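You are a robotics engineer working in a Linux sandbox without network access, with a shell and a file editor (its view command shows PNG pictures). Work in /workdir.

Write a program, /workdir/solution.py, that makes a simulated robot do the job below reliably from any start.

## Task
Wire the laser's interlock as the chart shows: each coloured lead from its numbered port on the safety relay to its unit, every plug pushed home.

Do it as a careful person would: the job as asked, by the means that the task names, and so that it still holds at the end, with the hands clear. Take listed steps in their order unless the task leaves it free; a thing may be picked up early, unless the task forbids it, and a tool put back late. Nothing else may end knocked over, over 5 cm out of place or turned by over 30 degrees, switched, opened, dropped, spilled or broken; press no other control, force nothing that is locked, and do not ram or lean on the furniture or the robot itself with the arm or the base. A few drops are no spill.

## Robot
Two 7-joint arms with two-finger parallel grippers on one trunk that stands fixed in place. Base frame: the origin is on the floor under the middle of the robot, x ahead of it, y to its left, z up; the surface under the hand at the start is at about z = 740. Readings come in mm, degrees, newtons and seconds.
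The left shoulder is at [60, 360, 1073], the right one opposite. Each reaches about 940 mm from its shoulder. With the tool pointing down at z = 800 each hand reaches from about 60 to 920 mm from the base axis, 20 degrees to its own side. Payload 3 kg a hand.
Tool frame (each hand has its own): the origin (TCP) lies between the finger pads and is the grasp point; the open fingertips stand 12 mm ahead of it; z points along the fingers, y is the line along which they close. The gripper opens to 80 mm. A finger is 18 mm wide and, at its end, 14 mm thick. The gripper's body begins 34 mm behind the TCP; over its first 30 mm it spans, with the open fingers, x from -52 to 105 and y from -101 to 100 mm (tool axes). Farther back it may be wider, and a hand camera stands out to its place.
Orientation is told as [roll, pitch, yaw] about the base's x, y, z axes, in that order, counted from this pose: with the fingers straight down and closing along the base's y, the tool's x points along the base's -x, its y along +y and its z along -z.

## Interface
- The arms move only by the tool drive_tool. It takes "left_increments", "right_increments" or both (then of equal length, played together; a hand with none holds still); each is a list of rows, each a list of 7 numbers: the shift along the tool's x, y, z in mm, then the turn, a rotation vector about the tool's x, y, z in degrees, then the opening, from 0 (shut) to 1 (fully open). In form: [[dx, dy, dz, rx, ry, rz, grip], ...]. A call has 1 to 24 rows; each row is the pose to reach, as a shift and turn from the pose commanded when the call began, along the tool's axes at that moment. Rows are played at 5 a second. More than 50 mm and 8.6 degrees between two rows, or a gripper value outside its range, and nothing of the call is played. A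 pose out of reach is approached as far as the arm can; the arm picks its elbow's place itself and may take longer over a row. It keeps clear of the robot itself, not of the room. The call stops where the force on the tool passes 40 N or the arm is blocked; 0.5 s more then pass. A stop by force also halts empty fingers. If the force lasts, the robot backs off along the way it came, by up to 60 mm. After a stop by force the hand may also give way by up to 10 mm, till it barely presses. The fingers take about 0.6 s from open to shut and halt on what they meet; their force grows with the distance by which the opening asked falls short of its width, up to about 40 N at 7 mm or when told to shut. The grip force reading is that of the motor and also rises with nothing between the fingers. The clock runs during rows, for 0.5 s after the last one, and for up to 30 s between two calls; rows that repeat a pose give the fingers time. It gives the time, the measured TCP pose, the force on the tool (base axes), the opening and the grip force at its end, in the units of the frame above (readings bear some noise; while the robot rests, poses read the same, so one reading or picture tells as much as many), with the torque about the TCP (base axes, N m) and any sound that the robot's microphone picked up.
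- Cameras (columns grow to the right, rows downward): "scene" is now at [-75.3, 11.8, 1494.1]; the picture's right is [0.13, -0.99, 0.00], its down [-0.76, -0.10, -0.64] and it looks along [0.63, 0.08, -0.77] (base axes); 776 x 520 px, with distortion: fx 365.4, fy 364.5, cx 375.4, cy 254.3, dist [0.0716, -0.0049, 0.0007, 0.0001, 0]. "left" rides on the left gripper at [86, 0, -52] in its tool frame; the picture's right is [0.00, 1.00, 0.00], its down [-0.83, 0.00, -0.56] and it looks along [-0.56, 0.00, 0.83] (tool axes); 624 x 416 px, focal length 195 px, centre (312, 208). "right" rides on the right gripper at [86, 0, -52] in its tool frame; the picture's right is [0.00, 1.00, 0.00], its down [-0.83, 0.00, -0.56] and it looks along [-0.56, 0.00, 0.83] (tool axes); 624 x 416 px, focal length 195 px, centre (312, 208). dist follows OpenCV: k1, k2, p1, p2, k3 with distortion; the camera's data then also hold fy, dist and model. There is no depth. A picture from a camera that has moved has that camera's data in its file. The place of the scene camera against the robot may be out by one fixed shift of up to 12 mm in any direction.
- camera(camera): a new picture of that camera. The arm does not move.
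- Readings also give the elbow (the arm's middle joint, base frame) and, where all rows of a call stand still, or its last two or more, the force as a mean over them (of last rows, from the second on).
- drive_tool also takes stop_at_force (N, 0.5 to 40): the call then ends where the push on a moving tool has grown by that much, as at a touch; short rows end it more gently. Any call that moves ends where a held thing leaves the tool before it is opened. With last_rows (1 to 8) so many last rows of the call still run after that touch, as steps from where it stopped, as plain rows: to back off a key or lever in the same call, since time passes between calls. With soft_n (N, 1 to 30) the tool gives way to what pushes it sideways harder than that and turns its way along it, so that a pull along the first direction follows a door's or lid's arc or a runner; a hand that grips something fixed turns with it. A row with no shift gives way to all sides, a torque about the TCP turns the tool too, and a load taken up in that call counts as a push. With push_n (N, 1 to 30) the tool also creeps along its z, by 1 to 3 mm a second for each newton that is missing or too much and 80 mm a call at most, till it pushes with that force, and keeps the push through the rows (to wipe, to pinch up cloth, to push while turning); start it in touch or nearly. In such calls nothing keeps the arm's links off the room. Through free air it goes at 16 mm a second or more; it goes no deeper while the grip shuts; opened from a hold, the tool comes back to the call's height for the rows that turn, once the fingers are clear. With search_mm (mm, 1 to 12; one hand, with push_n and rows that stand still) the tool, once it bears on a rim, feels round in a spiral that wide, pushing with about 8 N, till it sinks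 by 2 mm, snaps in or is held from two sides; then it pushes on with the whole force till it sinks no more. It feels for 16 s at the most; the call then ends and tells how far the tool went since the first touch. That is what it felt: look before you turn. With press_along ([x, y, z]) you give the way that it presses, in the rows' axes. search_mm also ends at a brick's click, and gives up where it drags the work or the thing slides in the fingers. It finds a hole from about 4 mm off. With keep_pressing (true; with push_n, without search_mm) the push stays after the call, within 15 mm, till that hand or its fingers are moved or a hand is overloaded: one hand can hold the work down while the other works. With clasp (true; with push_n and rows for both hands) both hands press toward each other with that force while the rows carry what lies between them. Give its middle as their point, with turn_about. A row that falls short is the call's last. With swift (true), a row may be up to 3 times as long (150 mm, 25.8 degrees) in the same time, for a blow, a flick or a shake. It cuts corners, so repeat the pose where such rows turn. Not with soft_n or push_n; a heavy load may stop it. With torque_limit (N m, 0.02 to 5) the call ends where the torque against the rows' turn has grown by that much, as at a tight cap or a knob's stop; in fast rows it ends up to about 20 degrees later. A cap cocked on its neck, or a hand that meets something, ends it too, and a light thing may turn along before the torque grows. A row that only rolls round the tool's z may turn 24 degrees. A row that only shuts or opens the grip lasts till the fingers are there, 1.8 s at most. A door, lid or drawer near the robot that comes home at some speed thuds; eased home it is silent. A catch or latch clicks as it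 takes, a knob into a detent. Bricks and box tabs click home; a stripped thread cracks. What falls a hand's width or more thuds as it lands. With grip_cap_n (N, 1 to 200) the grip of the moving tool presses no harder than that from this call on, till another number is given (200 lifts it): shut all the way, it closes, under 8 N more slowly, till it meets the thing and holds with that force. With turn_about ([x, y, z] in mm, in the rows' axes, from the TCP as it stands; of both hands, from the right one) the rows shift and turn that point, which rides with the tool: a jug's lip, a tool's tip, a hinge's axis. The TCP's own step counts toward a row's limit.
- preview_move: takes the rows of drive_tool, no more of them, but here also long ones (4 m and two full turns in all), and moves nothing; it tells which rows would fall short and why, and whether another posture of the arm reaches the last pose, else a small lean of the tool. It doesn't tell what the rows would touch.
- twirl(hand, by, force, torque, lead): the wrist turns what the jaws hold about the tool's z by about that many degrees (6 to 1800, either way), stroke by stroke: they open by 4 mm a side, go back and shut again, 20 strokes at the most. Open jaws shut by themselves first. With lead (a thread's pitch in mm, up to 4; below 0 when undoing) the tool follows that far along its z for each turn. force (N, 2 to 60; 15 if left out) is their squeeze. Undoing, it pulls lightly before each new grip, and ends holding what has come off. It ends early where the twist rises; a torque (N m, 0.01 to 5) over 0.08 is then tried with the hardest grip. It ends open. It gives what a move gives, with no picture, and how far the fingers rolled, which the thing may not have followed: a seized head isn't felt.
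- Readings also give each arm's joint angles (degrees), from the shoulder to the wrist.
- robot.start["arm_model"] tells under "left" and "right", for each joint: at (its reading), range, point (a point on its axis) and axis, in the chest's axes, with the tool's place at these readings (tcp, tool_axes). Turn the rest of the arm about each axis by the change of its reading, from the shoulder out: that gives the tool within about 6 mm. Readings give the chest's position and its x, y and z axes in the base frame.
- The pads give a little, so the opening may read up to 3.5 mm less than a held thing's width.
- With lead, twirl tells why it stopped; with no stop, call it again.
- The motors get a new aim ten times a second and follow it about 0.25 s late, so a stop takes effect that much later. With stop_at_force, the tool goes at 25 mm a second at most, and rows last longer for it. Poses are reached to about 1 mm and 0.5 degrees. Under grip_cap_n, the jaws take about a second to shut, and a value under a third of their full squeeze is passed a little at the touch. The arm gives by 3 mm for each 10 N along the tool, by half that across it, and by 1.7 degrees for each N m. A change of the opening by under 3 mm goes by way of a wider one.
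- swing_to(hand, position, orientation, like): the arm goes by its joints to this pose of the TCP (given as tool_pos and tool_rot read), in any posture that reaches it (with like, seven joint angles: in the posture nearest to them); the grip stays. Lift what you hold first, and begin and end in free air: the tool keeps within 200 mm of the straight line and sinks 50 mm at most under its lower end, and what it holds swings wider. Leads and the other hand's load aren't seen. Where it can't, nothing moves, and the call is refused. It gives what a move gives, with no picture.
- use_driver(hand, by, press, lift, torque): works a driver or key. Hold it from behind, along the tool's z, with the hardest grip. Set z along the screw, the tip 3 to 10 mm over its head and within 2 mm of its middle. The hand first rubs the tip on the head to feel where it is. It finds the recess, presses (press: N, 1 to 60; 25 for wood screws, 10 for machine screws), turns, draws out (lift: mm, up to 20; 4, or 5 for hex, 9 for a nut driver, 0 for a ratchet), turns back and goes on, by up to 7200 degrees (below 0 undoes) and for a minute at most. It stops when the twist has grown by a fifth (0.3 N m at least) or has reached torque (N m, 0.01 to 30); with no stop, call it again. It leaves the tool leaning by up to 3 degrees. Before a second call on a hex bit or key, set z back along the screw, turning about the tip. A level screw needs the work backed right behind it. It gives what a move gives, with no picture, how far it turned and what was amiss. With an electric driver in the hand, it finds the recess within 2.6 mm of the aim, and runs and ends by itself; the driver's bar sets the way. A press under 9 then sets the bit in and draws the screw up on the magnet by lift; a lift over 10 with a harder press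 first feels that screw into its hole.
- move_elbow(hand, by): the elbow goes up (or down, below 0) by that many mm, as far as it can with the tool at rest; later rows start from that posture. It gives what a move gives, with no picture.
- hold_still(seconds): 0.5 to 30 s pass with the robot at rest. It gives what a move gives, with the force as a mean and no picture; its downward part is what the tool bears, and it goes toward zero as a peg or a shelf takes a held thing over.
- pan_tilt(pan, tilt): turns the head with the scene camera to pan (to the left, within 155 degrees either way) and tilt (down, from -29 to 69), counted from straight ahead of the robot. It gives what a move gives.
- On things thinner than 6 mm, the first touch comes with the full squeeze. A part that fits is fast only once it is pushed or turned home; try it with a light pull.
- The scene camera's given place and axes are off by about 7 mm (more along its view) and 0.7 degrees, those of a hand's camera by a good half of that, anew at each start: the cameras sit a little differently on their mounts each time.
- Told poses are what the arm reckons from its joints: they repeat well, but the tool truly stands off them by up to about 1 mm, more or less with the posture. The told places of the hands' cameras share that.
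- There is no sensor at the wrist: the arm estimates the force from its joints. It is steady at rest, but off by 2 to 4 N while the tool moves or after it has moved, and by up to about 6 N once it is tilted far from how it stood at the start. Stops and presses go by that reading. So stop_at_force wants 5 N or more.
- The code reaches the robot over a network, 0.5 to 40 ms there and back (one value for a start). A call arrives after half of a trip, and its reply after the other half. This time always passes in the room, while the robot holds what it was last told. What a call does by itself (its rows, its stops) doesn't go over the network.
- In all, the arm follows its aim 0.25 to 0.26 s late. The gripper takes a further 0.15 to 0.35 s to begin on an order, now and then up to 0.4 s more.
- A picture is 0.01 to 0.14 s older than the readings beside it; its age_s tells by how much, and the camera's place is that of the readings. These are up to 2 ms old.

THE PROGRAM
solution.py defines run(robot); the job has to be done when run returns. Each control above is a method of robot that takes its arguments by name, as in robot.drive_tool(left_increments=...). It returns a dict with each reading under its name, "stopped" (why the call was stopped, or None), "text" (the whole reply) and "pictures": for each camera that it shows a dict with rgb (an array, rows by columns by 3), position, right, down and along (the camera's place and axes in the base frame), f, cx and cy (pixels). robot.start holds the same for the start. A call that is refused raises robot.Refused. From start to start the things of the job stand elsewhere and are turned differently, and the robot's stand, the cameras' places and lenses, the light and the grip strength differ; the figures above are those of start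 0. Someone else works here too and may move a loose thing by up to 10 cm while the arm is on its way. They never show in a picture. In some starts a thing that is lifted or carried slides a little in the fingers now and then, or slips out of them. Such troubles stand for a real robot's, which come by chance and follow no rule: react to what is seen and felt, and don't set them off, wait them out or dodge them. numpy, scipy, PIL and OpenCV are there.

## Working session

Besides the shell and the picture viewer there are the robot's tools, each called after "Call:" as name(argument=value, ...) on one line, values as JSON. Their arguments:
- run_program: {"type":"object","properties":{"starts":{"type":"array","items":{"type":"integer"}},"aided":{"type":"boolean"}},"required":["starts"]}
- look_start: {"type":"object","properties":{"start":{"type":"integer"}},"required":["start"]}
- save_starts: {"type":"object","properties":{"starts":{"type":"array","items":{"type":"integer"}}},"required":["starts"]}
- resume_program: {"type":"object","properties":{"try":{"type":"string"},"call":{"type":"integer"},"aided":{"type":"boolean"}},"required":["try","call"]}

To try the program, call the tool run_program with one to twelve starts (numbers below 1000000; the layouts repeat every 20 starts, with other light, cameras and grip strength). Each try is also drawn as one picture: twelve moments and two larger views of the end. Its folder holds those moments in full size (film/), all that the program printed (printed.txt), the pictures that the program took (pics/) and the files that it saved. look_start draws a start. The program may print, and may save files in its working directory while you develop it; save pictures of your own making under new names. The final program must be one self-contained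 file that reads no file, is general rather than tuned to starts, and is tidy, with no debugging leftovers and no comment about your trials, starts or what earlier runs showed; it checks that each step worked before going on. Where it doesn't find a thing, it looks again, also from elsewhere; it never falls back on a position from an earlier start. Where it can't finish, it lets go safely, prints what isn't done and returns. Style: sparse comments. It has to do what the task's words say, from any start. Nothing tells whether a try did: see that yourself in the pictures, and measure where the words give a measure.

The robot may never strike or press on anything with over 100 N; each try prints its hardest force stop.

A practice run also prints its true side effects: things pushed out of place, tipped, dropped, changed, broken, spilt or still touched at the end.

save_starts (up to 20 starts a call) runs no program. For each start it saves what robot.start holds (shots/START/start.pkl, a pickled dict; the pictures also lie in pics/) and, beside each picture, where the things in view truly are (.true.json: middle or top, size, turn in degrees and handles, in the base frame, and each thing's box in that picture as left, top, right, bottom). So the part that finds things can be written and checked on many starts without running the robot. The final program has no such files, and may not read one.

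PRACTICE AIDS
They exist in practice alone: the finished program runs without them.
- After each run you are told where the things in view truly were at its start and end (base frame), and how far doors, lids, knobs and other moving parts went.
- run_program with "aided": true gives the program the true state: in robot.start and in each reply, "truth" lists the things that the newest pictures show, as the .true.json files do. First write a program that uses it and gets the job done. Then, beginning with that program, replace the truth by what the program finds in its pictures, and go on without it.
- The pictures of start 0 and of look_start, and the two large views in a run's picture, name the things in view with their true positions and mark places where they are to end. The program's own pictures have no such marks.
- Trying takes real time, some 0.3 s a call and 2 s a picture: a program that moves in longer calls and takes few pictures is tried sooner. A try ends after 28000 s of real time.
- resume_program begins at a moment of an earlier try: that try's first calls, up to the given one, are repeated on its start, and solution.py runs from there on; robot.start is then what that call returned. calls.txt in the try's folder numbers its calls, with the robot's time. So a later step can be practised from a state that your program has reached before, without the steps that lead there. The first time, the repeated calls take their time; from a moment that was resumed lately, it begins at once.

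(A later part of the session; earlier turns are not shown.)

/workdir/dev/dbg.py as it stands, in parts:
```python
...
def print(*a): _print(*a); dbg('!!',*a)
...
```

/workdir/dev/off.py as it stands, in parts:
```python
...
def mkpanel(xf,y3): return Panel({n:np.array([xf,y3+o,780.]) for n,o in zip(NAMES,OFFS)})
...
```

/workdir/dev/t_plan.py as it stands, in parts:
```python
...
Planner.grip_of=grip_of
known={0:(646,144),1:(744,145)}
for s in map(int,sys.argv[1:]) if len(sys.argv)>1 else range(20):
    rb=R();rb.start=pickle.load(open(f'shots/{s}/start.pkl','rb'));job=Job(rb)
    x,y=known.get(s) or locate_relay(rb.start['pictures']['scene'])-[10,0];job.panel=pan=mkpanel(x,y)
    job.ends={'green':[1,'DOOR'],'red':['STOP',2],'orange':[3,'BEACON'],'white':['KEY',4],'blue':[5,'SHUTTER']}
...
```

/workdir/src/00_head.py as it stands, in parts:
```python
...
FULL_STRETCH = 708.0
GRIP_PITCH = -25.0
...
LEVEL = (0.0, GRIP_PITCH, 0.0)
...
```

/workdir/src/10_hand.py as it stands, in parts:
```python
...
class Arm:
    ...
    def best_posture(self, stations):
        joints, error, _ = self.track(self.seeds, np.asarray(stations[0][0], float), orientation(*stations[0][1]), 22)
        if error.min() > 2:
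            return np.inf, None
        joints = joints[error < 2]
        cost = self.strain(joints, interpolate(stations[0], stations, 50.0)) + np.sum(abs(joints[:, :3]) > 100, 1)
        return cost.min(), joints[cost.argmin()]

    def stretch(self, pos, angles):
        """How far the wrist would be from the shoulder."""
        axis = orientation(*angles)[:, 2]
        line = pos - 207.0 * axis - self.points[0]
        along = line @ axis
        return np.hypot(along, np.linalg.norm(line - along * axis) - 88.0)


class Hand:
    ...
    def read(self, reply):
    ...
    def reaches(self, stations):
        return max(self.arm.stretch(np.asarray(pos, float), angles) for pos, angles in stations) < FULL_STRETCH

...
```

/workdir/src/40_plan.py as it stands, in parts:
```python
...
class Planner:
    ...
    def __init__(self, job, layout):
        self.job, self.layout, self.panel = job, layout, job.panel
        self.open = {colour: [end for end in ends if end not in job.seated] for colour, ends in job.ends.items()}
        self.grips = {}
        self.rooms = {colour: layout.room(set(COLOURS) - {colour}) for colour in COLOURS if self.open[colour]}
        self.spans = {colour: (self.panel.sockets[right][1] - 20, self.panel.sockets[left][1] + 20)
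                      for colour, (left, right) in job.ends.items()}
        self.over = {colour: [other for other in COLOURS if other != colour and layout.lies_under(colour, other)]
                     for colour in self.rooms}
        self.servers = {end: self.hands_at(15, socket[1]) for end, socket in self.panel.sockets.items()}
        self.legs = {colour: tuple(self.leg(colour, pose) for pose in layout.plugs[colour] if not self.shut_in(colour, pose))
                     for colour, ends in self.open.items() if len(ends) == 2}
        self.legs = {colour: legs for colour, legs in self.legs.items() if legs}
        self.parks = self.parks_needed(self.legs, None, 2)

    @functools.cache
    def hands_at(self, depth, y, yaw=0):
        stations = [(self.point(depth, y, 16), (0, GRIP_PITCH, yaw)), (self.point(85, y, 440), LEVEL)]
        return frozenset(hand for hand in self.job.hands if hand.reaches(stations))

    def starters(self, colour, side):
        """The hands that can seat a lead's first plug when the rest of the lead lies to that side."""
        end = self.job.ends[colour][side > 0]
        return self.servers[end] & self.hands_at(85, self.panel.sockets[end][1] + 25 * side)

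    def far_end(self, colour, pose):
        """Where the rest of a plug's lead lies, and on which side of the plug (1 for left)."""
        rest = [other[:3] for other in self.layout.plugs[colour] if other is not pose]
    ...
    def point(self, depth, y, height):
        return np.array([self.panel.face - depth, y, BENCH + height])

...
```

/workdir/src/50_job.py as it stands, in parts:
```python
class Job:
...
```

```bash
cd /workdir && ls runs; du -sh runs; df -h . | tail -1; cut -c1-260 runs/012_start5/dbg.txt | grep -v "OFF\|swing" | head -120
```

```text
002_start0
003_start0
004_start0
005_start0
005_start1
005_start10
005_start16
005_start19
005_start4
005_start5
005_start7
006_start0
006_start16
006_start5
007_start0
008_start0
009_start0
010_start11
010_start2
010_start8
011_start0
011_start11
011_start13
011_start8
012_start1
012_start14
012_start15
012_start17
012_start3
012_start5
012_start7
012_start9
1.1G	runs
/dev/vda        252G  2.6G   79G   4% /
 33   52 PANEL 695.0 -4.1 [ 1.3 -6.3  2.2 -0.3  0.1  0.1] [ 1.8  0.6  0.   0.3 -0.  -0.3] {'green': [74, -169], 'red': [266, 37], 'orange': [0, -265], 'white': [170, -37], 'blue': [-73, -360]}
 39   60 SEE {'red': [(-172, -41, -21), (-127, 85, -15)], 'orange': [(-82, 245, -28), (-138, 139, -28)], 'green': [(-164, -66, 0), (-178, -191, -4)], 'blue': [(-92, 21, 1), (-84, -98, 2)], 'white': [(-170, -334, 16), (-135, -450, 15)]} {'green': ['blue'], 'blu
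 39   60 MOVE left orange [-138.3  139.2    7.3] -29 -> [-105.   193.1   45. ] hoist 293 grip 0.0 cpu 0.3
 46   72    close [-138.1  139.2    7.3] [-27.8   0. ] best 0.0 [  0.  -25.  -27.8] 26.0 1.5 truth [(array([ 0.6,  0.2, -0.3]), -28.0, 90)]
 50   77    play l {'stop_at_force': 8} [-138.9  140.6   16.5] F [-0.4 -2.3  1.5] gap 25.7 []
 51   78    play l {} [-138.8  140.5   16.5] F [-0.2 -2.5  1.5] gap 13.7 []
 57   95    play l {'stop_at_force': 8} [-106.1  192.4   17.2] F [ 1.7 -0.6 -1. ] gap 13.3 []
 66  106 SEE {'red': [(-127, 85, -14), (-172, -41, -21)], 'orange': [(-175, 303, 27), (-103, 189, 15)], 'green': [(-165, -68, 0), (-179, -192, -5)], 'blue': [(-91, 21, 2), (-86, -99, 2)], 'white': [(-171, -334, 16), (-135, -449, 16)]} {'green': ['blue'], 'blue
 66  106 MOVE left red [-127.6   85.8    7.3] -15 -> unit of port 2 hoist 126 grip 0.0 cpu 0.3
 73  116    close [-128.4   86.     9.8] [-13.9  -0.4] best 0.0 [  0.  -25.  -13.9] 26.0 1.5 truth [(array([ 1.5,  0.3, -2.8]), -14.0, 90)]
 77  120    play l {'stop_at_force': 8} [-130.    87.3   16.5] F [ 1.  -5.2 -1. ] gap 26.1 []
 78  122    play l {} [-130.    87.3   16.5] F [ 0.8 -5.3 -1.4] gap 13.7 []
 84  138    held [-9.9, 0.99] back 35.0 truth (array([ 3.3,  0.7, -9.3]), 0.0, 90)
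 86  141    play l {'stop_at_force': 8} [-37.  266.1  47.8] F [ 0.5 -3.   0.8] gap 13.7 ["stopped in row 5 (left hand): the force on the tool changed by as much as was asked; the commanded pose now lies on the row's line"]
 87  147    play l {'push_n': 12, 'search_mm': 4} [-26.3 263.4  49.7] F [ 0.4 -1.2  0.1] gap 13.7 ['the left tool went since the first touch: [10.3, -2.6, 1.8]', 'stopped in row 7 (left hand): it sank and bears again, or is held from two sides; the commanded p
 88  149    play l {'push_n': 22} [-23.5 263.4  49.2] F [-20.1   3.    1. ] gap 13.7 ['heard: snap']
 97  160 SEE {'red': [(-182, 112, -43)], 'orange': [(-103, 189, 15), (-175, 303, 26)], 'green': [(-166, -67, -1), (-179, -191, -5)], 'blue': [(-92, 20, 1), (-85, -98, 2)], 'white': [(-171, -334, 17), (-136, -449, 17)]} {'orange': ['red'], 'green': ['blue']} pa
 97  160 MOVE left red [-182.1  112.1    7.3] -43 -> port 2  grip 0.0 cpu 0.2
103  169    close [-181.9  112.1   10. ] [-43.8  -0.5] best 0.0 [  0.  -25.  -43.8] 26.0 1.5 truth [(array([ 1.3,  0.4, -2. ]), -44.0, 89)]
105  171 !! the red plug has moved
113  180 SEE {'red': [(-181, 113, -44)], 'orange': [(-103, 190, 15), (-174, 304, 25)], 'green': [(-165, -65, -1), (-178, -191, -4)], 'blue': [(-91, 22, 1), (-84, -97, 2)], 'white': [(-170, -334, 17), (-135, -449, 15)]} {'orange': ['red'], 'green': ['blue']} pa
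113  180 MOVE left red [-181.   113.     7.3] -44 -> port 2  grip 0.0 cpu 0.2
119  189    close [-181.8  112.2    9.9] [-43.8  -1.1] best 0.0 [  0.  -25.  -43.8] 26.0 1.5 truth [(array([ 1.2,  0.3, -1.9]), -44.0, 89)]
121  191 !! the red plug has moved
129  201 SEE {'red': [(-180, 112, -43)], 'orange': [(-102, 189, 15), (-174, 304, 25)], 'green': [(-165, -67, -2), (-179, -191, -5)], 'blue': [(-90, 21, 2), (-85, -99, 2)], 'white': [(-136, -449, 17), (-171, -334, 16)]} {'orange': ['red'], 'green': ['blue']} pa
129  201 MOVE left red [-180.8  112.4    7.3] -44 -> port 2  grip 0.0 cpu 0.2
135  210    close [-182.   112.2   10.6] [-43.3  -4.8] best 0.0 [  0.  -25.  -43.3] 26.0 1.5 truth [(array([ 1.4,  0.4, -2.6]), -44.0, 89)]
137  212 !! the red plug has moved
145  222 SEE {'red': [(-181, 112, -43)], 'orange': [(-103, 190, 15), (-175, 304, 26)], 'green': [(-165, -66, -1), (-178, -191, -5)], 'blue': [(-92, 22, 2), (-84, -98, 2)], 'white': [(-170, -333, 16), (-134, -449, 16)]} {'orange': ['red'], 'green': ['blue']} pa
145  222 MOVE left red [-181.5  112.8    7.3] -43 -> port 2  grip 0.0 cpu 0.2
151  232    close [-182.3  112.6   10.3] [-42.6  -8.2] best 0.0 [  0.  -25.  -42.6] 26.0 1.5 truth [(array([ 1.7, -0.1, -2.3]), -44.0, 89)]
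155  236    play l {'stop_at_force': 8} [-183.2  113.5   19.6] F [ 0.2 -1.8  2.1] gap 26.5 []
156  238    play l {} [-183.2  113.5   19.6] F [ 0.4 -1.8  2.1] gap 12.9 []
158  242    held [-12.6, 0.98] back 35.0 truth (array([  3. ,   0.5, -12. ]), -1.0, 89)
160  245    play l {'stop_at_force': 8} [-28.5  36.2  51.7] F [ 0.5 -2.3 -0.8] gap 12.9 ["stopped in row 10 (left hand): the force on the tool changed by as much as was asked; the commanded pose now lies on the row's lin"]
161  247    play l {'push_n': 22} [-23.6  35.8  51.7] F [-20.1   1.1   2.1] gap 12.9 ['heard: snap']
163  251 !! the left hand did not get through: it fell short
172  261 INSPECT {'u2': 2.8, 'p2': 1.3}
179  268 SEE {'orange': [(-174, 302, 26), (-103, 188, 14)], 'green': [(-166, -67, -2), (-179, -191, -5)], 'blue': [(-85, -97, 1), (-92, 20, 0)], 'white': [(-136, -449, 17), (-171, -333, 16)]} {'orange': ['red'], 'green': ['blue']} parks 1
179  268 MOVE left blue [-85.7 -97.9   7.3] 2 -> [-105.   393.1   45. ] hoist 493 grip 0.0 cpu 0.3
185  278    close [-85.  -98.1   7.3] [2.8 0. ] best 0.0 [  0.  -25.    2.8] 26.0 1.5 truth [(array([-0. , -0.1, -0.3]), 3.0, 90)]
189  283    play l {'stop_at_force': 8} [-86.3 -98.   16.5] F [ 1.4 -1.  -0.6] gap 26.5 []
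190  284    play l {} [-86.2 -97.9  16.5] F [ 1.2 -1.5 -0.1] gap 13.7 []
196  304    play l {'stop_at_force': 8} [-104.9  393.6   17.1] F [ 0.5 -1.9  0.7] gap 13.3 []
205  315 SEE {'orange': [(-175, 303, 26), (-103, 189, 14)], 'green': [(-165, -66, -1), (-178, -190, -5)], 'blue': [(-142, 484, 2), (-103, 394, 7)], 'white': [(-171, -333, 17), (-135, -448, 16)]} {'orange': ['red']} parks 0
205  315 MOVE right green [-165.8  -66.6    7.3] -2 -> port 1 hoist -25 grip 0.0 cpu 0.4
212  327    close [-165.8  -66.1    7.3] [-1.2  0. ] best 0.0 [  0.  -25.   -1.2] 26.0 1.5 truth [(array([ 0.8, -0.8, -0.3]), -1.0, 90)]
216  332    play r {'stop_at_force': 8} [-167.3  -66.6   16.5] F [ 0.9 -0.4  0.3] gap 25.7 []
217  333    play r {} [-167.2  -66.6   16.5] F [ 0.9  0.  -0.4] gap 13.7 []
223  349    held [-10.54, 0.98] back 35.0 truth (array([ 2.5, -0.2, -9.4]), 0.0, 90)
225  353    play r {'stop_at_force': 8} [-28.3  73.8  49. ] F [-0.4  0.4 -1.4] gap 13.7 ["stopped in row 10 (right hand): the force on the tool changed by as much as was asked; the commanded pose now lies on the row's li"]
226  355    play r {'push_n': 22} [-22.4  73.9  48.7] F [-21.   -8.5   2.8] gap 13.3 ['heard: snap']
235  368 SEE {'orange': [(-104, 189, 15), (-175, 303, 27)], 'green': [(-166, -46, -41)], 'blue': [(-142, 484, 1), (-104, 394, 6)], 'white': [(-136, -448, 16), (-171, -333, 17)]} {'orange': ['red']} parks 0
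235  368 MOVE left green [-166.1  -47.     7.3] -41 -> unit of port 1  grip 0.0 cpu 0.2
241  376    close [-165.6  -47.6    7.3] [-41.8   0. ] best 0.0 [  0.  -25.  -41.8] 26.0 1.5 truth [(array([ 0.8, -1.1, -0.3]), -41.0, 90)]
245  381    play l {'stop_at_force': 8} [-166.7  -46.3   16.9] F [ 0.3 -3.2 -2.3] gap 26.1 []
246  382    play l {} [-166.7  -46.3   16.9] F [ 0.  -3.4 -1.6] gap 13.7 []
248  386    held [-10.25, 0.99] back 35.0 truth (array([ 3.4,  0.2, -9.1]), 0.0, 90)
250  389    play l {'stop_at_force': 8} [ -29.  -170.8   49.1] F [-0.2 -3.3 -0.9] gap 13.7 ["stopped in row 10 (left hand): the force on the tool changed by as much as was asked; the commanded pose now lies on the row's lin"]
251  391    play l {'push_n': 22} [ -23.5 -171.3   49.1] F [-20.8   4.4   3.5] gap 13.7 ['heard: snap']
253  395 !! the left hand did not get through: it fell short
263  410 INSPECT {'p1': 1.0, 'u1': 0.0}
271  420 SEE {'orange': [(-175, 304, 27), (-104, 190, 15)], 'blue': [(-143, 484, 1), (-104, 394, 7)], 'white': [(-170, -334, 17), (-135, -449, 16)]} {'orange': ['red']} parks 0
271  420 MOVE left orange [-175.4  304.1    7.3] 27 -> port 3 hoist -100 grip 0.0 cpu 0.4
278  434    close [-175.5  303.5    7.3] [26.8  0. ] best 0.0 [  0.  -25.   26.8] 26.0 1.5 truth [(array([ 1. , -0.7, -0.3]), 27.0, 90)]
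282  439    play l {'stop_at_force': 8} [-176.6  303.3   16.5] F [-0.3 -1.6 -0.2] gap 25.7 []
283  441    play l {} [-176.9  303.3   16.6] F [ 0.1 -1.7  0. ] gap 13.7 []
289  461    held [-10.27, 0.99] back 35.0 truth (array([ 1.4,  1.1, -9.9]), 0.0, 90)
291  465    play l {'stop_at_force': 8} [-27.5  -1.   49.6] F [-1.1 -2.8 -1. ] gap 13.3 ["stopped in row 10 (left hand): the force on the tool changed by as much as was asked; the commanded pose now lies on the row's lin"]
292  467    play l {'push_n': 22} [-22.2  -1.1  49.6] F [-22.1   3.5   6.5] gap 13.3 ['heard: snap']
294  472 !! the left hand did not get through: it fell short
304  493 INSPECT {'p3': 2.1, 'u3': None}
311  503 SEE {'orange': [(-168, -79, 1)], 'blue': [(-142, 483, 2), (-103, 394, 7)], 'white': [(-171, -334, 16), (-136, -449, 17)]} {} parks 0
311  503 MOVE right orange [-168.5  -79.     7.3] 1 -> unit of port 3  grip 0.7 cpu 0.2
318  517    close [-169.2  -79.7    7.3] [2.1 0. ] best 0.7 [  0.  -25.    2.1] 26.0 5.0 truth [(array([ 1.2, -0.4,  0.7]), 2.0, 89)]
322  522    play r {'stop_at_force': 8} [-174.1  -80.2   16.3] F [-0.4  0.6  0.8] gap 26.1 []
323  524    play r {} [-174.   -80.3   16.4] F [ 0.2  0.8 -0.3] gap 13.3 []
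325  528    held [-9.19, 0.99] back 38.5 truth (array([ 6.1, -0.2, -8. ]), 0.0, 89)
327  532    play r {'stop_at_force': 8} [ -31.6 -265.4   48.7] F [-0.9 -1.  -2.1] gap 13.3 ["stopped in row 10 (right hand): the force on the tool changed by as much as was asked; the commanded pose now lies on the row's li"]
328  534    play r {'push_n': 22} [ -26.2 -265.2   48.6] F [-22.4  -7.    2.1] gap 13.3 ['heard: snap']
337  548 SEE {'blue': [(-143, 484, 1), (-104, 394, 7)], 'white': [(-135, -449, 17), (-171, -334, 16)]} {} parks 0
337  548 MOVE left blue [-143.1  484.3    7.3] 1 -> port 5 hoist -173 grip 0.0 cpu 0.3
344  562    close [-143.5  483.5    7.3] [1.7 0. ] best 0.0 [  0.  -25.    1.7] 26.0 1.5 truth [(array([ 0.5, -0.7, -0.3]), 2.0, 90)]
348  567    play l {'stop_at_force': 8} [-144.8  484.3   16.7] F [ 0.1 -3.  -1.3] gap 26.1 []
349  569    play l {} [-144.9  484.4   16.8] F [ 0.5 -3.2 -1.2] gap 13.7 []
355  588    held [-10.51, 0.99] back 35.0 truth (array([ 2.4,  0.5, -9.3]), 1.0, 90)
357  592    play l {'stop_at_force': 8} [-28.3 -75.   49.6] F [ 0.7 -5.7  0. ] gap 13.7 ["stopped in row 10 (left hand): the force on the tool changed by as much as was asked; the commanded pose now lies on the row's lin"]
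```

```bash
cd /workdir && grep -h "SEE\|MOVE\|!!" runs/012_start7/dbg.txt | cut -c1-330 | head -60
```

```text
 39   63 SEE {'red': [(-107, 59, 20), (-145, 175, 16)], 'orange': [(-205, 102, -26), (-151, 242, -11)], 'green': [(-107, -161, 15), (-75, -276, 12)], 'blue': [(-92, 3, 3), (-82, -117, 3)], 'white': [(-81, -330, 10), (-104, -212, 10)]} {'red': ['orange']} parks 2
 39   63 MOVE left orange [-206.   102.2    7.3] -27 -> [-105.   272.3   45. ] hoist 372 grip 0.0 cpu 0.4
 65  110 SEE {'red': [(-145, 174, 16), (-107, 58, 20)], 'orange': [(-175, 372, 19), (-103, 268, 14)], 'green': [(-107, -161, 15), (-75, -276, 12)], 'blue': [(-92, 2, 4), (-82, -117, 4)], 'white': [(-82, -331, 9), (-105, -213, 10)]} {'white': ['green']} parks 1
 65  110 MOVE left red [-145.   175.     7.3] 17 -> unit of port 2  grip 0.0 cpu 0.2
 90  147 SEE {'red': [(-104, 71, -33)], 'orange': [(-175, 372, 19), (-104, 268, 16)], 'green': [(-107, -161, 14), (-75, -276, 13)], 'blue': [(-92, 2, 4), (-82, -117, 4)], 'white': [(-82, -331, 10), (-105, -212, 11)]} {'orange': ['red']} parks 1
 90  147 MOVE left red [-104.8   71.2    7.3] -34 -> port 2  grip 0.0 cpu 0.2
115  186 SEE {'orange': [(-175, 372, 19), (-103, 267, 14)], 'green': [(-107, -161, 15), (-74, -276, 12)], 'blue': [(-92, 2, 4), (-82, -117, 4)], 'white': [(-81, -330, 9), (-104, -212, 11)]} {} parks 1
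115  186 MOVE right green [-107.8 -161.4    7.3] 15 -> [-105.  -427.7   45. ] hoist -527 grip 0.0 cpu 0.3
141  231 SEE {'orange': [(-176, 372, 19), (-104, 267, 14)], 'green': [(-175, -530, -21), (-102, -424, -14)], 'blue': [(-92, 2, 4), (-82, -117, 4)], 'white': [(-82, -331, 12), (-104, -212, 11)]} {} parks 0
141  231 MOVE left blue [ -82.1 -117.6    7.3] 5 -> [-105.  -147.7   45. ] hoist -47 grip 0.0 cpu 0.2
167  279 SEE {'orange': [(-176, 372, 19), (-104, 268, 14)], 'green': [(-176, -530, -20), (-103, -424, -14)], 'blue': [(-143, -138, -16)], 'white': [(-82, -331, 12), (-104, -212, 11)]} {} parks 0
167  279 MOVE right green [-103.1 -424.7    7.3] -14 -> [-105.  -467.7   45. ] hoist -567 grip 0.0 cpu 0.2
194  326 SEE {'orange': [(-175, 372, 19), (-103, 267, 14)], 'green': [(-105, -464, -14), (-174, -581, -29)], 'blue': [(-143, -138, -16)], 'white': [(-82, -331, 12), (-104, -212, 11)]} {} parks 0
194  326 MOVE right white [ -82.3 -331.6    7.3] 13 -> [-105.  -367.7   45. ] hoist -267 grip 0.0 cpu 0.2
220  369 SEE {'orange': [(-175, 372, 19), (-103, 267, 15)], 'green': [(-174, -582, -30), (-104, -465, -15)], 'blue': [(-142, -138, -16)], 'white': [(-100, -371, 12), (-170, -257, 27)]} {} parks 0
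220  369 MOVE left orange [-175.5  372.     7.3] 19 -> [-105.   452.3   45. ] hoist 352 grip 0.0 cpu 0.2
```

```bash
cd /workdir && grep -h "PANEL" runs/012_*/dbg.txt | cut -c1-100; for s in 1 9; do echo == $s; grep -B7 -A3 "did not go home" runs/012_start$s/dbg.txt | cut -c1-230 | grep -v swing; done; echo; grep -A4 -B4 "fell short" runs/012_start5/dbg.txt | head -12 | cut -c1-220
```

```text
 33   58 PANEL 744.4 143.5 [ 3.4  1.1 -3.9 -0.3  0.1  0.4] [-2.4 -3.4 -6.5 -0.4 -0.1  0.2] {'green':
 32   54 PANEL 643.4 144.9 [-1.1 -3.2  5.6 -0.   0.6  0.3] [ 0.2  1.9 -0.4  0.1  0.   0.3] {'green':
 32   51 PANEL 694.1 145.2 [ 1.7  1.8  0.9 -0.2 -0.1  0. ] [-2.6 -2.7  2.  -0.4  0.1 -0. ] {'green':
 32   52 PANEL 645.1 195.0 [ 1.2  1.1 -2.   0.1  0.3  0.4] [ 0.1  2.7  3.  -0.3  0.  -0.1] {'green':
 32   53 PANEL 694.8 94.3 [-0.1  1.5 -3.  -0.  -0.2 -0.1] [-2.8  1.2  0.6  0.3  0.  -0.5] {'green': 
 33   52 PANEL 695.0 -4.1 [ 1.3 -6.3  2.2 -0.3  0.1  0.1] [ 1.8  0.6  0.   0.3 -0.  -0.3] {'green': 
 33   54 PANEL 795.2 144.7 [ 0.  -1.2  3.5 -0.3 -0.2 -0.4] [-0.8  0.4  1.8 -0.4 -0.2 -0.2] {'green':
 32   54 PANEL 745.2 -3.7 [ 0.  -4.  -4.8  0.3  0.1 -0.5] [ 2.3 -0.5 -0.7  0.1 -0.1  0.1] {'green': 
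== 1
119  227    play r {'stop_at_force': 8} [-156.5 -241.8   16.7] F [-1.4 -0.9  0.5] gap 26.2 []
120  228    play r {} [-156.4 -241.8   16.8] F [-2.2 -2.3  0.2] gap 14.1 []
122  232    held [-9.78, 0.98] back 35.0 truth (array([ 6. , -0.2, -9.5]), 0.0, 93)
124  234    play r {'stop_at_force': 8} [-38.7 -75.   47.1] F [-1.3 -1.7  0. ] gap 13.7 ["stopped in row 4 (right hand): the force on the tool changed by as much as was asked; the commanded pose now lies on the row's lin"]
125  240    play r {'push_n': 12, 'search_mm': 4} [-31.5 -72.4  45.6] F [-1.4 -0.5  1.1] gap 13.7 ['the right tool went since the first touch: [7.2, 2.2, -1.9]', 'stopped in row 7 (right hand): it sank and bears again, or is held 
126  242    play r {'push_n': 22} [-29.1 -71.9  45.3] F [-20.3  -6.4   4.2] gap 13.7 []
127  244    play r {'push_n': 22} [-28.4 -71.8  45. ] F [-21.2  -7.4   5. ] gap 13.7 []
127  244 !! the plug at port 5 did not go home
128  245    OFF [ 8.4 -1.1 -0.1] [ 0.2 -0.6  0.3] F [ 1.4 -0.9 -0.2] [  3.2  67.9  45.3  77.8 -81.4  46.9  77.7]
128  245 !! the right hand did not get through: it fell short
139  268 INSPECT {'p5': None, 'u5': 2.7}
== 9
236  387    play l {'stop_at_force': 8} [-115.    78.9   16.3] F [-0.3 -0.1  0.9] gap 25.7 []
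237  389    play l {} [-115.    78.9   16.3] F [-1.1  0.1  0.6] gap 13.6 []
239  392    held [-9.96, 0.99] back 38.5 truth (array([ 4.9, -0.3, -9.3]), -1.0, 89)
241  395    play l {'stop_at_force': 8} [-35.6  36.2  49.2] F [-3.  -0.7  1.5] gap 13.6 ["stopped in row 8 (left hand): the force on the tool changed by as much as was asked; the commanded pose now lies on the row's line"]
242  412    play l {'push_n': 12, 'search_mm': 4} [-29.6  36.3  47.2] F [-5.3 -6.9  5.9] gap 13.3 ['the left tool went since the first touch: [5.7, -0.1, -2.2]']
243  414    play l {'push_n': 22} [-28.6  36.2  45. ] F [-21.3  -0.4   6.7] gap 13.3 []
244  416    play l {'push_n': 22} [-28.5  36.2  44.9] F [-20.   -1.3   6.7] gap 13.3 []
244  416 !! the plug at port 2 did not go home
245  417    OFF [ 9.1  5.6 -1.2] [ 0.1 -0.5  0.3] F [ 2.9 -0.5  2.2] [-15.1  65.6  52.5  93.3 -93.3  47.6  80. ]
245  417 !! the left hand did not get through: it fell short
249  426    OFF [-1.1  2.5 -1.5] [0.2 0.3 0.3] F [1.4 2.6 2.5] [-43.2  59.7  68.5  94.1 -59.1  69.8  39.5]

158  242    held [-12.6, 0.98] back 35.0 truth (array([  3. ,   0.5, -12. ]), -1.0, 89)
160  245    play l {'stop_at_force': 8} [-28.5  36.2  51.7] F [ 0.5 -2.3 -0.8] gap 12.9 ["stopped in row 10 (left hand): the force on the tool changed by as much as was asked; the commanded pose now lies on the row's lin
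161  247    play l {'push_n': 22} [-23.6  35.8  51.7] F [-20.1   1.1   2.1] gap 12.9 ['heard: snap']
163  251    OFF [ 6.9  1.4 -0.4] [ 0.  -0.5  0.1] F [ 0.8 -2.4 -1.3] [-25.4  52.1  64.7 108.  -85.7  51.7  81.5]
163  251 !! the left hand did not get through: it fell short
167  257    OFF [-0.8  1.3 -2.5] [0.1 0.7 0.2] F [-1.6 -2.1  1.5] [-51.1  57.5  72.8 106.  -60.4  67.8  43.9]
172  261 INSPECT {'u2': 2.8, 'p2': 1.3}
179  268 SEE {'orange': [(-174, 302, 26), (-103, 188, 14)], 'green': [(-166, -67, -2), (-179, -191, -5)], 'blue': [(-85, -97, 1), (-92, 20, 0)], 'white': [(-136, -449, 17), (-171, -333, 16)]} {'orange': ['red'], 'green':
179  268 MOVE left blue [-85.7 -97.9   7.3] 2 -> [-105.   393.1   45. ] hoist 493 grip 0.0 cpu 0.3
--
248  386    held [-10.25, 0.99] back 35.0 truth (array([ 3.4,  0.2, -9.1]), 0.0, 90)
250  389    play l {'stop_at_force': 8} [ -29.  -170.8   49.1] F [-0.2 -3.3 -0.9] gap 13.7 ["stopped in row 10 (left hand): the force on the tool changed by as much as was asked; the commanded pose now lies on the row's 
```

```bash
cd /workdir && for s in 1 3 9 14 15 17; do echo == $s; grep -h "MOVE\|!!" runs/012_start$s/dbg.txt | cut -c10-120 | sed 's/  */ /g; s/cpu.*//' ; done | head -190
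```

```text
== 1
MOVE left green [-169. -263.3 7.3] -33 -> [-105. 431.5 45. ] hoist 531 grip 0.0 
MOVE right blue [ -86.7 -115.6 7.3] 25 -> unit of port 5 hoist -264 grip 0.0 
!! the right hand did not get through: it fell short
MOVE right blue [-155.2 -241.6 7.3] 38 -> port 5 grip 0.0 
!! the plug at port 5 did not go home
!! the right hand did not get through: it fell short
MOVE left orange [-104.2 233.6 7.3] 21 -> unit of port 3 hoist -188 grip 0.0 
MOVE right orange [-161.9 -157. 7.3] 40 -> port 3 grip 0.0 
!! the right hand did not get through: it fell short
MOVE left red [-129. 60.9 7.3] 25 -> unit of port 2 hoist 167 grip 0.7 
== 3
MOVE left blue [-61.2 8. 7.3] 6 -> [-105. 512.7 45. ] hoist 412 grip 0.0 
MOVE left green [ -64.5 -151.2 7.3] 2 -> port 1 hoist -25 grip 0.0 
MOVE left green [-106.6 -22.5 7.3] -12 -> unit of port 1 grip 0.0 
!! the left hand did not get through: it fell short
MOVE left orange [-140.6 237.9 7.3] -26 -> port 3 hoist -100 grip 0.0 
MOVE left orange [-165.7 -125.4 7.3] -38 -> unit of port 3 grip 1.4 
MOVE left red [-112.6 168.1 7.3] 12 -> unit of port 2 hoist 164 grip 0.0 
MOVE left red [-140.8 147.9 7.3] -33 -> port 2 grip 0.0 
MOVE left blue [-102.5 512.3 7.3] -13 -> port 5 hoist -193 grip 0.0 
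!! the left hand did not get through: it fell short
MOVE right blue [-167.9 -206.8 7.3] -46 -> unit of port 5 grip 0.2 
MOVE right white [ -26.1 -462.2 7.3] 20 -> port 4 hoist 63 grip 0.0 
!! the white plug sits badly in the fingers
MOVE left white [-192.1 40.4 7.3] 7 -> port 4 grip 0.0 
!! the white plug sits badly in the fingers
MOVE left white [-165.6 89.2 7.3] 25 -> unit of port 4 grip 1.5 
!! the white plug sits badly in the fingers
MOVE left white [-190.8 249.6 7.3] 4 -> unit of port 4 grip 0.0 
!! the white plug sits badly in the fingers
MOVE left white [-190.1 271. 7.3] 18 -> unit of port 4 grip 0.0 
!! the white plug sits badly in the fingers
MOVE left white [-167. 31.4 7.3] -32 -> port 4 hoist -16 grip 0.0 
!! the white plug sits badly in the fingers
MOVE right white [-193.7 41.3 7.3] 8 -> port 4 hoist -16 grip 0.0 
!! the white plug sits badly in the fingers
MOVE right white [-192. 41. 7.3] 10 -> port 4 hoist -16 grip 0.1 
!! the white plug sits badly in the fingers
!! REFUSED swing_to it found no way there; nothing moved
MOVE left white [-156. 77.3 7.3] -27 -> unit of port 4 grip 3.6 
!! the white plug sits badly in the fingers
MOVE left white [-192.5 269.5 7.3] 9 -> unit of port 4 grip 0.0 
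!! the white plug sits badly in the fingers
MOVE left white [-175.4 43. 7.3] -38 -> port 4 hoist -16 grip 0.0 
!! the white plug sits badly in the fingers
MOVE right white [-193.1 39.4 7.3] 10 -> port 4 hoist -16 grip 0.0 
!! the white plug sits badly in the fingers
MOVE left white [-158.8 69.7 7.3] -25 -> unit of port 4 grip 17.5 
!! a finger met something beside the white plug
MOVE left white [-158.8 70. 7.3] -26 -> unit of port 4 grip 7.2 
!! no room for the fingers at the white plug
MOVE left white [-158.6 69.9 7.3] -25 -> unit of port 4 grip 7.3 
!! no room for the fingers at the white plug
MOVE right white [-191.4 38.6 7.3] 10 -> port 4 hoist -16 grip 0.0 
!! the white plug sits badly in the fingers
MOVE right white [-192.4 40.3 7.3] 10 -> port 4 hoist -16 grip 0.5 
!! the white plug sits badly in the fingers
MOVE right white [-168.8 75.1 7.3] 142 -> port 4 grip 3.0 
!! the white plug sits badly in the fingers
MOVE left white [-210.3 -11.1 7.3] -90 -> port 4 hoist -16 grip 0.0 
!! the white plug has moved
MOVE right white [-208.7 1. 7.3] 77 -> port 4 hoist -16 grip 1.6 
!! the white plug sits badly in the fingers
MOVE right white [-201.6 59.8 7.3] 174 -> port 4 hoist -16 grip 1.7 
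 !! the white plug sits badly in the fingers
 MOVE right white [-170.7 -59.9 7.3] 61 -> port 4 hoist -16 grip 6.6 
 !! no room for the fingers at the white plug
 MOVE right white [-170.4 -59.8 7.3] 60 -> port 4 hoist -16 grip 6.5 
 !! no room for the fingers at the white plug
 MOVE right white [-170.4 -60.2 7.3] 60 -> port 4 hoist -16 grip 6.1 
 !! no room for the fingers at the white plug
 MOVE right white [-170.7 -60.5 7.3] 61 -> port 4 hoist -16 grip 6.1 
 !! no room for the fingers at the white plug
 MOVE right white [-170.6 -60.4 7.3] 61 -> port 4 hoist -16 grip 6.7 
 !! no room for the fingers at the white plug
 MOVE right white [-170.5 -59.7 7.3] 60 -> port 4 hoist -16 grip 6.2 
 !! no room for the fingers at the white plug
 !! Not done: white plug to unit of port 4, white plug to port 4
== 9
MOVE right blue [-95.5 -18.7 7.3] 19 -> [-105. -447.3 45. ] hoist -547 grip 0.0 
MOVE right green [-129.3 -191. 7.3] 0 -> unit of port 1 grip 0.0 
MOVE right green [-120.2 -63.6 7.3] 17 -> port 1 grip 0.0 
MOVE left orange [-124.2 249.3 7.3] 17 -> port 3 hoist -100 grip 0.0 
!! the left hand did not get through: it fell short
MOVE right orange [-160.3 -111.4 7.3] -25 -> unit of port 3 grip 3.2 
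MOVE left red [-114.7 72.9 7.3] -10 -> port 2 grip 0.0 
!! the red plug has moved
MOVE left red [-84.5 189.7 7.3] -11 -> unit of port 2 grip 0.0 
MOVE left red [-111.1 76.6 7.3] -35 -> port 2 grip 0.0 
!! the plug at port 2 did not go home
!! the left hand did not get through: it fell short
MOVE left red [-36. 65.9 7.3] -27 -> port 2 grip 4.2 
!! missed the red plug
!! the left hand did not get through: it fell short
MOVE left red [-33.6 73.2 7.3] -22 -> port 2 grip 5.0 
!! no room for the fingers at the red plug
MOVE left red [-33.6 73.8 7.3] -21 -> port 2 grip 5.3 
!! no room for the fingers at the red plug
MOVE left red [-33.9 73.2 7.3] -22 -> port 2 grip 4.6 
!! no room for the fingers at the red plug
MOVE left red [-33.6 73.3 7.3] -22 -> port 2 grip 5.6 
!! no room for the fingers at the red plug
MOVE left red [-33.6 74.1 7.3] -22 -> port 2 grip 4.5 
!! no room for the fingers at the red plug
MOVE left red [-33.8 74.1 7.3] -22 -> port 2 grip 4.9 
!! no room for the fingers at the red plug
MOVE left red [-33.8 73.8 7.3] -21 -> port 2 grip 5.0 
!! no room for the fingers at the red plug
== 14
MOVE right blue [ -67.4 -109. 7.3] -4 -> [-105. -586.9 45. ] hoist -486 grip 0.0 
MOVE left red [-84. 87.6 7.3] 12 -> unit of port 2 hoist 145 grip 0.0 
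MOVE left red [-187.4 117.7 7.3] -48 -> port 2 grip 0.0 
MOVE left white [-159.5 -231.1 7.3] -30 -> unit of port 4 hoist 70 grip 0.0 
!! the white plug sits badly in the fingers
MOVE right green [ -82.6 -271.9 7.3] 18 -> unit of port 1 hoist -89 grip 0.0 
!! the right hand did not get through: it fell short
MOVE right green [-158.6 -55.2 7.3] 36 -> port 1 grip 0.0 
!! the right hand did not get through: it fell short
MOVE left white [-193.6 21.6 7.3] -8 -> unit of port 4 hoist 110 grip 14.5 
!! the white plug sits badly in the fingers
MOVE right blue [-101.9 -590.4 7.3] 15 -> unit of port 5 hoist -259 grip 0.7 
!! the right hand did not get through: it fell short
MOVE right blue [-149.2 -237.8 7.3] 36 -> port 5 grip 0.0 
!! the right hand did not get through: it fell short
== 15
MOVE right green [-141.4 -150.6 7.3] 1 -> [-105. -428.2 45. ] hoist -528 grip 0.0 
MOVE left red [-126.8 69.8 7.3] 20 -> unit of port 2 hoist 164 grip 0.7 
MOVE left red [-185.2 135. 7.3] -49 -> port 2 grip 0.0 
MOVE right white [-154.2 -334.3 7.3] 11 -> port 4 hoist -17 grip 2.9 
!! the white plug sits badly in the fingers
MOVE left blue [-106.9 -24.9 7.3] -18 -> port 5 hoist -174 grip 0.0 
!! the left hand did not get through: it fell short
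MOVE right blue [-161. -205.1 7.3] -40 -> unit of port 5 grip 0.0 
!! the right hand did not get through: it fell short
MOVE right green [-168.1 -543. 7.3] -28 -> unit of port 1 hoist -70 grip 0.0 
!! the right hand did not get through: it fell short
MOVE left green [-170. -42. 7.3] 43 -> port 1 grip 3.2 
MOVE left orange [-81.6 328.3 7.3] 5 -> port 3 hoist -80 grip 0.0 
!! the left hand did not get through: it fell short
== 17
MOVE right white [-130.4 -241.2 7.3] 30 -> [-105. -288. 45.] hoist -387 grip 0.0 
MOVE left red [-69.1 168.6 7.3] -1 -> unit of port 2 hoist 165 grip 0.0 
MOVE left red [-160.7 137.5 7.3] -33 -> port 2 grip 0.0 
MOVE left blue [ -85.4 -117.6 7.3] 1 -> unit of port 5 hoist -260 grip 0.0 
!! the left hand did not get through: it fell short
MOVE right blue [-191.1 -281. 7.3] 29 -> port 5 grip 2.5 
!! the right hand did not get through: it fell short
MOVE left green [-110.4 -45.7 7.3] 4 -> port 1 hoist -25 grip 0.0 
MOVE left green [-179.6 -49.5 7.3] -49 -> unit of port 1 grip 4.0 
!! the left hand did not get through: it fell short
MOVE left orange [-145.4 361.8 7.3] 19 -> port 3 hoist -80 grip 0.0 
!! the left hand did not get through: it fell short
MOVE left orange [-164.9 -113.8 7.3] -39 -> unit of port 3 grip 3.3 
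!! the plug at unit of port 3 did not go home
!! the left hand did not get through: it fell short
MOVE left orange [ -37.5 -261.3 7.3] -45 -> unit of port 3 grip 5.2 
!! the plug at unit of port 3 did not go home
!! the left hand did not get through: it fell short
MOVE left orange [ -41.7 -259.7 7.3] -45 -> unit of port 3 grip 3.9 
!! the plug at unit of port 3 did not go home
!! the left hand did not get through: it fell short
MOVE left orange [ -39.7 -262.1 7.3] -46 -> unit of port 3 grip 4.5 
!! the left hand did not get through: it fell short
MOVE right white [-146.9 -390.6 7.3] -16 -> port 4 hoist -17 grip 0.0 
!! the white plug sits badly in the fingers
MOVE left white [-193.2 38.6 7.3] 15 -> port 4 hoist -17 grip 1.5 
!! the white plug sits badly in the fingers
MOVE left white [-212.5 5.4 7.3] -52 -> port 4 grip 2.5 
!! the white plug has moved
MOVE left white [-206.6 -1.7 7.3] -50 -> port 4 grip 1.2 
!! the white plug has moved
MOVE left white [-188.7 38.5 7.3] 11 -> unit of port 4 hoist 50 grip 0.8 
!! the white plug sits badly in the fingers
MOVE left white [-189.8 169.8 7.3] 98 -> unit of port 4 hoist 110 grip 3.0 
!! no room for the fingers at the white plug
MOVE left white [-188.1 161.9 7.3] -76 -> port 4 hoist -17 grip 4.0 
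!! no room for the fingers at the white plug
MOVE left white [-193.3 242.8 7.3] 5 -> unit of port 4 hoist 110 grip 13.0 
!! the white plug sits badly in the fingers
MOVE left white [-163.2 235.2 7.3] -5 -> unit of port 4 hoist 110 grip 11.7 
!! the white plug sits badly in the fingers
MOVE left white [-190.8 247. 7.3] -2 -> unit of port 4 hoist 110 grip 18.0 
!! the white plug sits badly in the fingers
MOVE left white [-192.8 203.2 7.3] -35 -> unit of port 4 hoist 110 grip 0.0 
!! the white plug sits badly in the fingers
MOVE left white [-179.4 180.2 7.3] 93 -> port 4 hoist -17 grip 19.7 
!! no room for the fingers at the white plug
MOVE left white [-187.6 249. 7.3] -1 -> unit of port 4 hoist 110 grip 20.6 
!! the white plug sits badly in the fingers
```

```bash
cd /workdir && python3 - <<'E'
import re
s=open('src/40_plan.py').read()
s=s.replace("""    @functools.cache
    def hands_at(self, depth, y, yaw=0):
        stations = [(self.point(depth, y, 16), (0, GRIP_PITCH, yaw)), (self.point(85, y, 440), LEVEL)]
        return frozenset(hand for hand in self.job.hands if hand.reaches(stations))
""","""    def hands_at(self, depth, y, yaw=0):
        if (depth, y, yaw) not in self.reach:
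            stations = [(self.point(depth, y, 16), (0, GRIP_PITCH, yaw)), (self.point(85, y, 440), LEVEL)]
            self.reach[depth, y, yaw] = frozenset(hand for hand in self.job.hands if hand.reaches(stations))
        return self.reach[depth, y, yaw]
""").replace("        self.grips = {}\n","        self.grips, self.reach = {}, {}\n")
open('src/40_plan.py','w').write(s)
s=open('dev/t_plan.py').read()
s=s.replace("known={0:(646,144),1:(744,145)}","known={}").replace("job.panel=pan=mkpanel(x,y)","x,y=round((x+5)/50)*50-5,round((y+5)/50)*50-5;job.panel=pan=mkpanel(x,y)")
open('dev/t_plan.py','w').write(s)
E
timeout 550 python3 dev/t_plan.py
```

```text
0 645 145 Rb^(-507) Lg^1 Lg-DO Lo^3 Lo-BE Lr^ST Lr-2 Rw^4 Lw-KE Rb^5 Lb-SH 6s
1 745 145 Lb^(433) Lr^ST Lr-2 Lg^1 Lg-DO Lo^3 Lo-BE Lb^5 Rb-SH Rw^4!3 Lw-KE 4s
2 595 145 Lr-2 Lr-ST Rg^(-707) Rb^SH Rb-5 Rg^DO Rg-1 Lo^3 Lo-BE Rw^4 Lw-KE 6s
3 695 95 Lr^(513) Rg^(-707) Lb^5 Rb-SH Rg^DO Rg-1 Rw^4 Lw-KE Lo^3 Lo-BE Lr^2 Lr-ST 5s
4 745 -5 Rg^(-667) Rb^5 Rb-SH Lr-ST Lr-2 Rg^DO Rg-1 Lo^3 Ro-BE Rw^4 Lw-KE 4s
5 695 -5 Lo^(193) Rg^(-707) Lr^ST Lr-2 Rb^SH Rb-5 Rg^DO Rg-1 Lo^3 Ro-BE Rw^4 Rw-KE 5s
6 695 45 Lg^(353) Lb^5 Rb-SH Lo^3 Ro-BE Lr^ST Lr-2 Lg^DO Rg-1 Rw^4 Rw-KE 4s
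7 795 145 Lo^(253) Lr-ST Lr-2 Rg^(-427) Rw^(-367) Lb^(-167) Rg^(-607) Lo^(453) Lb^(-127) Rw^(-187) Rg^(-427) Lo^(493) Lb^5 Rb-SH Rg^DO Lg-1 Lo^3 Ro-BE Rw^(-407) Rw^(-507) 7s
8 695 45 Lr-ST Lr-2 Rb^(-547) Rg^1 Lg-DO Lo^3 Ro-BE Rb^5 Rb-SH Rw^4 Rw-KE 4s
9 745 -5 Rg^(-447) Rw^4 Lw-KE Rb^SH Rb-5 Rg^1 Rg-DO Lo^3 Ro-BE Lr^ST!6 Lr-2 4s
10 695 95 Lg^(433) Lr^ST Lr-2 Rb^SH Rb-5 Lg^DO Rg-1 Lo^3 Lo-BE Rw^4 Lw-KE 4s
11 695 45 Lr-ST Lr-2 Rb^(-527) Lg-1 Lg-DO Lo^3 Ro-BE Rb^5 Rb-SH Rw^4 Rw-KE 4s
12 645 145 Rg^(-547) Lb^5 Lb-SH Lr-ST Lr-2 Rg^DO Rg-1 Lo^3 Lo-BE Rw^4 Lw-KE 5s
13 645 95 Lb^(413) Lg^1 Lg-DO Lo^3 Lo-BE Lr^ST Lr-2 Lb^5 Rb-SH Rw^4 Lw-KE 4s
14 645 145 Rg^(-427) Lr^ST Lr-2 Lw^KE Lw-4 Rb^SH Rb-5 Rg^1 Lg-DO Lo^3 Lo-BE 5s
15 695 145 Rg^(-427) Lr^ST Lr-2 Lw^KE Lw-4 Rb^SH Rb-5 Lo^3 Lo-BE Rg^DO Lg-1 4s
16 795 95 Rw^(-267) Lr-ST Lr-2 Lb^5 Rb-SH Lg-DO Lg-1 Lo^3 Ro-BE Rw^4 Lw-KE 4s
17 645 195 Rg^(-647) Lr^ST Lr-2 Rw^4 Lw-KE Lb^SH Rb-5 Lo^3 Lo-BE Rg^DO Lg-1 5s
18 695 95 Lo^(193) Lg^(593) Lr^ST Lr-2 Rb^SH Rb-5 Lg^1 Lg-DO Lo^3 Lo-BE Rw^4 Lw-KE 4s
19 645 145 Rg^(-547) Lb^SH Rb-5 Lr^2 Lr-ST!3 Rg^DO Rg-1 Lo^3 Lo-BE Rw^4 Lw-KE 6s
```

```bash
cd /workdir && V=3,4,5,18 timeout 550 python3 dev/t_plan.py 7 | cut -c1-900; cat > tmp/reach7.py <<'E'
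exec(open('dev/off.py').read())
class R: pass
rb=R();rb.start=pickle.load(open('shots/7/start.pkl','rb'));job=Job(rb)
for face in (745,795):
  for name,d,h,ang in (('socket',15,49,LEVEL),('bench100',100,16,LEVEL),('bench170',170,16,LEVEL),('hoist',85,440,LEVEL),('look',65,125,(0,0,0)),('look125',125,125,(0,0,0))):
    ys=[y for y in range(-900,900,5) if job.hands[0].arm.stretch(np.array([face-d,y,740.+h]),ang)<FULL_STRETCH]
    ok=[y for y in range(ys[0]-20,ys[0]+100,5) if np.isfinite(job.hands[0].arm.best_posture([(np.array([face-d,y,740.+h]),ang)])[0])]
    print(face,name,ys[0],ok[0] if ok else None)
E
python3 tmp/reach7.py
```

```text
3 {'green': [(-1, -161, np.True_, ['r', 'l']), (1, -276, np.True_, ['r'])], 'orange': [(-1, 398, np.True_, ['l'])], 'white': [(-1, -213, np.True_, ['r', 'l']), (1, -331, np.True_, ['r'])], 'blue': [(-1, 3, np.True_, ['l']), (1, -117, np.True_, ['r', 'l'])]} {'orange': ['red'], 'white': ['green']} 1
   [(-162, -427, 757, np.float64(1.5))] 1
4 {'green': [(-1, -427, np.True_, ['r']), (1, -572, np.True_, ['r'])], 'orange': [(-1, 398, np.True_, ['l'])], 'white': [(-1, -213, np.True_, ['r', 'l']), (1, -331, np.True_, ['r'])], 'blue': [(-1, 3, np.True_, ['l']), (1, -117, np.True_, ['r', 'l'])]} {'orange': ['red']} 0
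   [(-331, -367, 757, np.float64(1.1))] 1
5 {'green': [(-1, -427, np.True_, ['r']), (1, -572, np.True_, ['r'])], 'orange': [(-1, 398, np.True_, ['l'])], 'white': [(1, -367, np.True_, ['r']), (-1, -222, np.True_, ['r', 'l'])], 'blue': [(-1, 3, np.True_, ['l']), (1, -117, np.True_, ['r', 'l'])]} {'orange': ['red']} 0
   [(-118, -167, 757, np.float64(1.6))] 1
18 {'white': [(-1, -187, np.True_, []), (1, -332, np.True_, ['r'])]} {} 3
   [(-331, -407, 757, np.float64(2.2))] 1
7 795 145 Lo^(253) Lr-ST Lr-2 Rg^(-427) Rw^(-367) Lb^(-167) Rg^(-607) Lo^(453) Lb^(-127) Rw^(-187) Rg^(-427) Lo^(493) Lb^5 Rb-SH Rg^DO Lg-1 Lo^3 Ro-BE Rw^(-407) Rw^(-507) 7s
745 socket -155 -175
745 bench100 -235 -250
745 bench170 -290 -300
745 hoist -170 -185
745 look -135 -155
745 look125 -205 -220
795 socket -95 -110
795 bench100 -185 -200
795 bench170 -250 -265
795 hoist -115 -135
795 look -65 -85
795 look125 -150 -165
```

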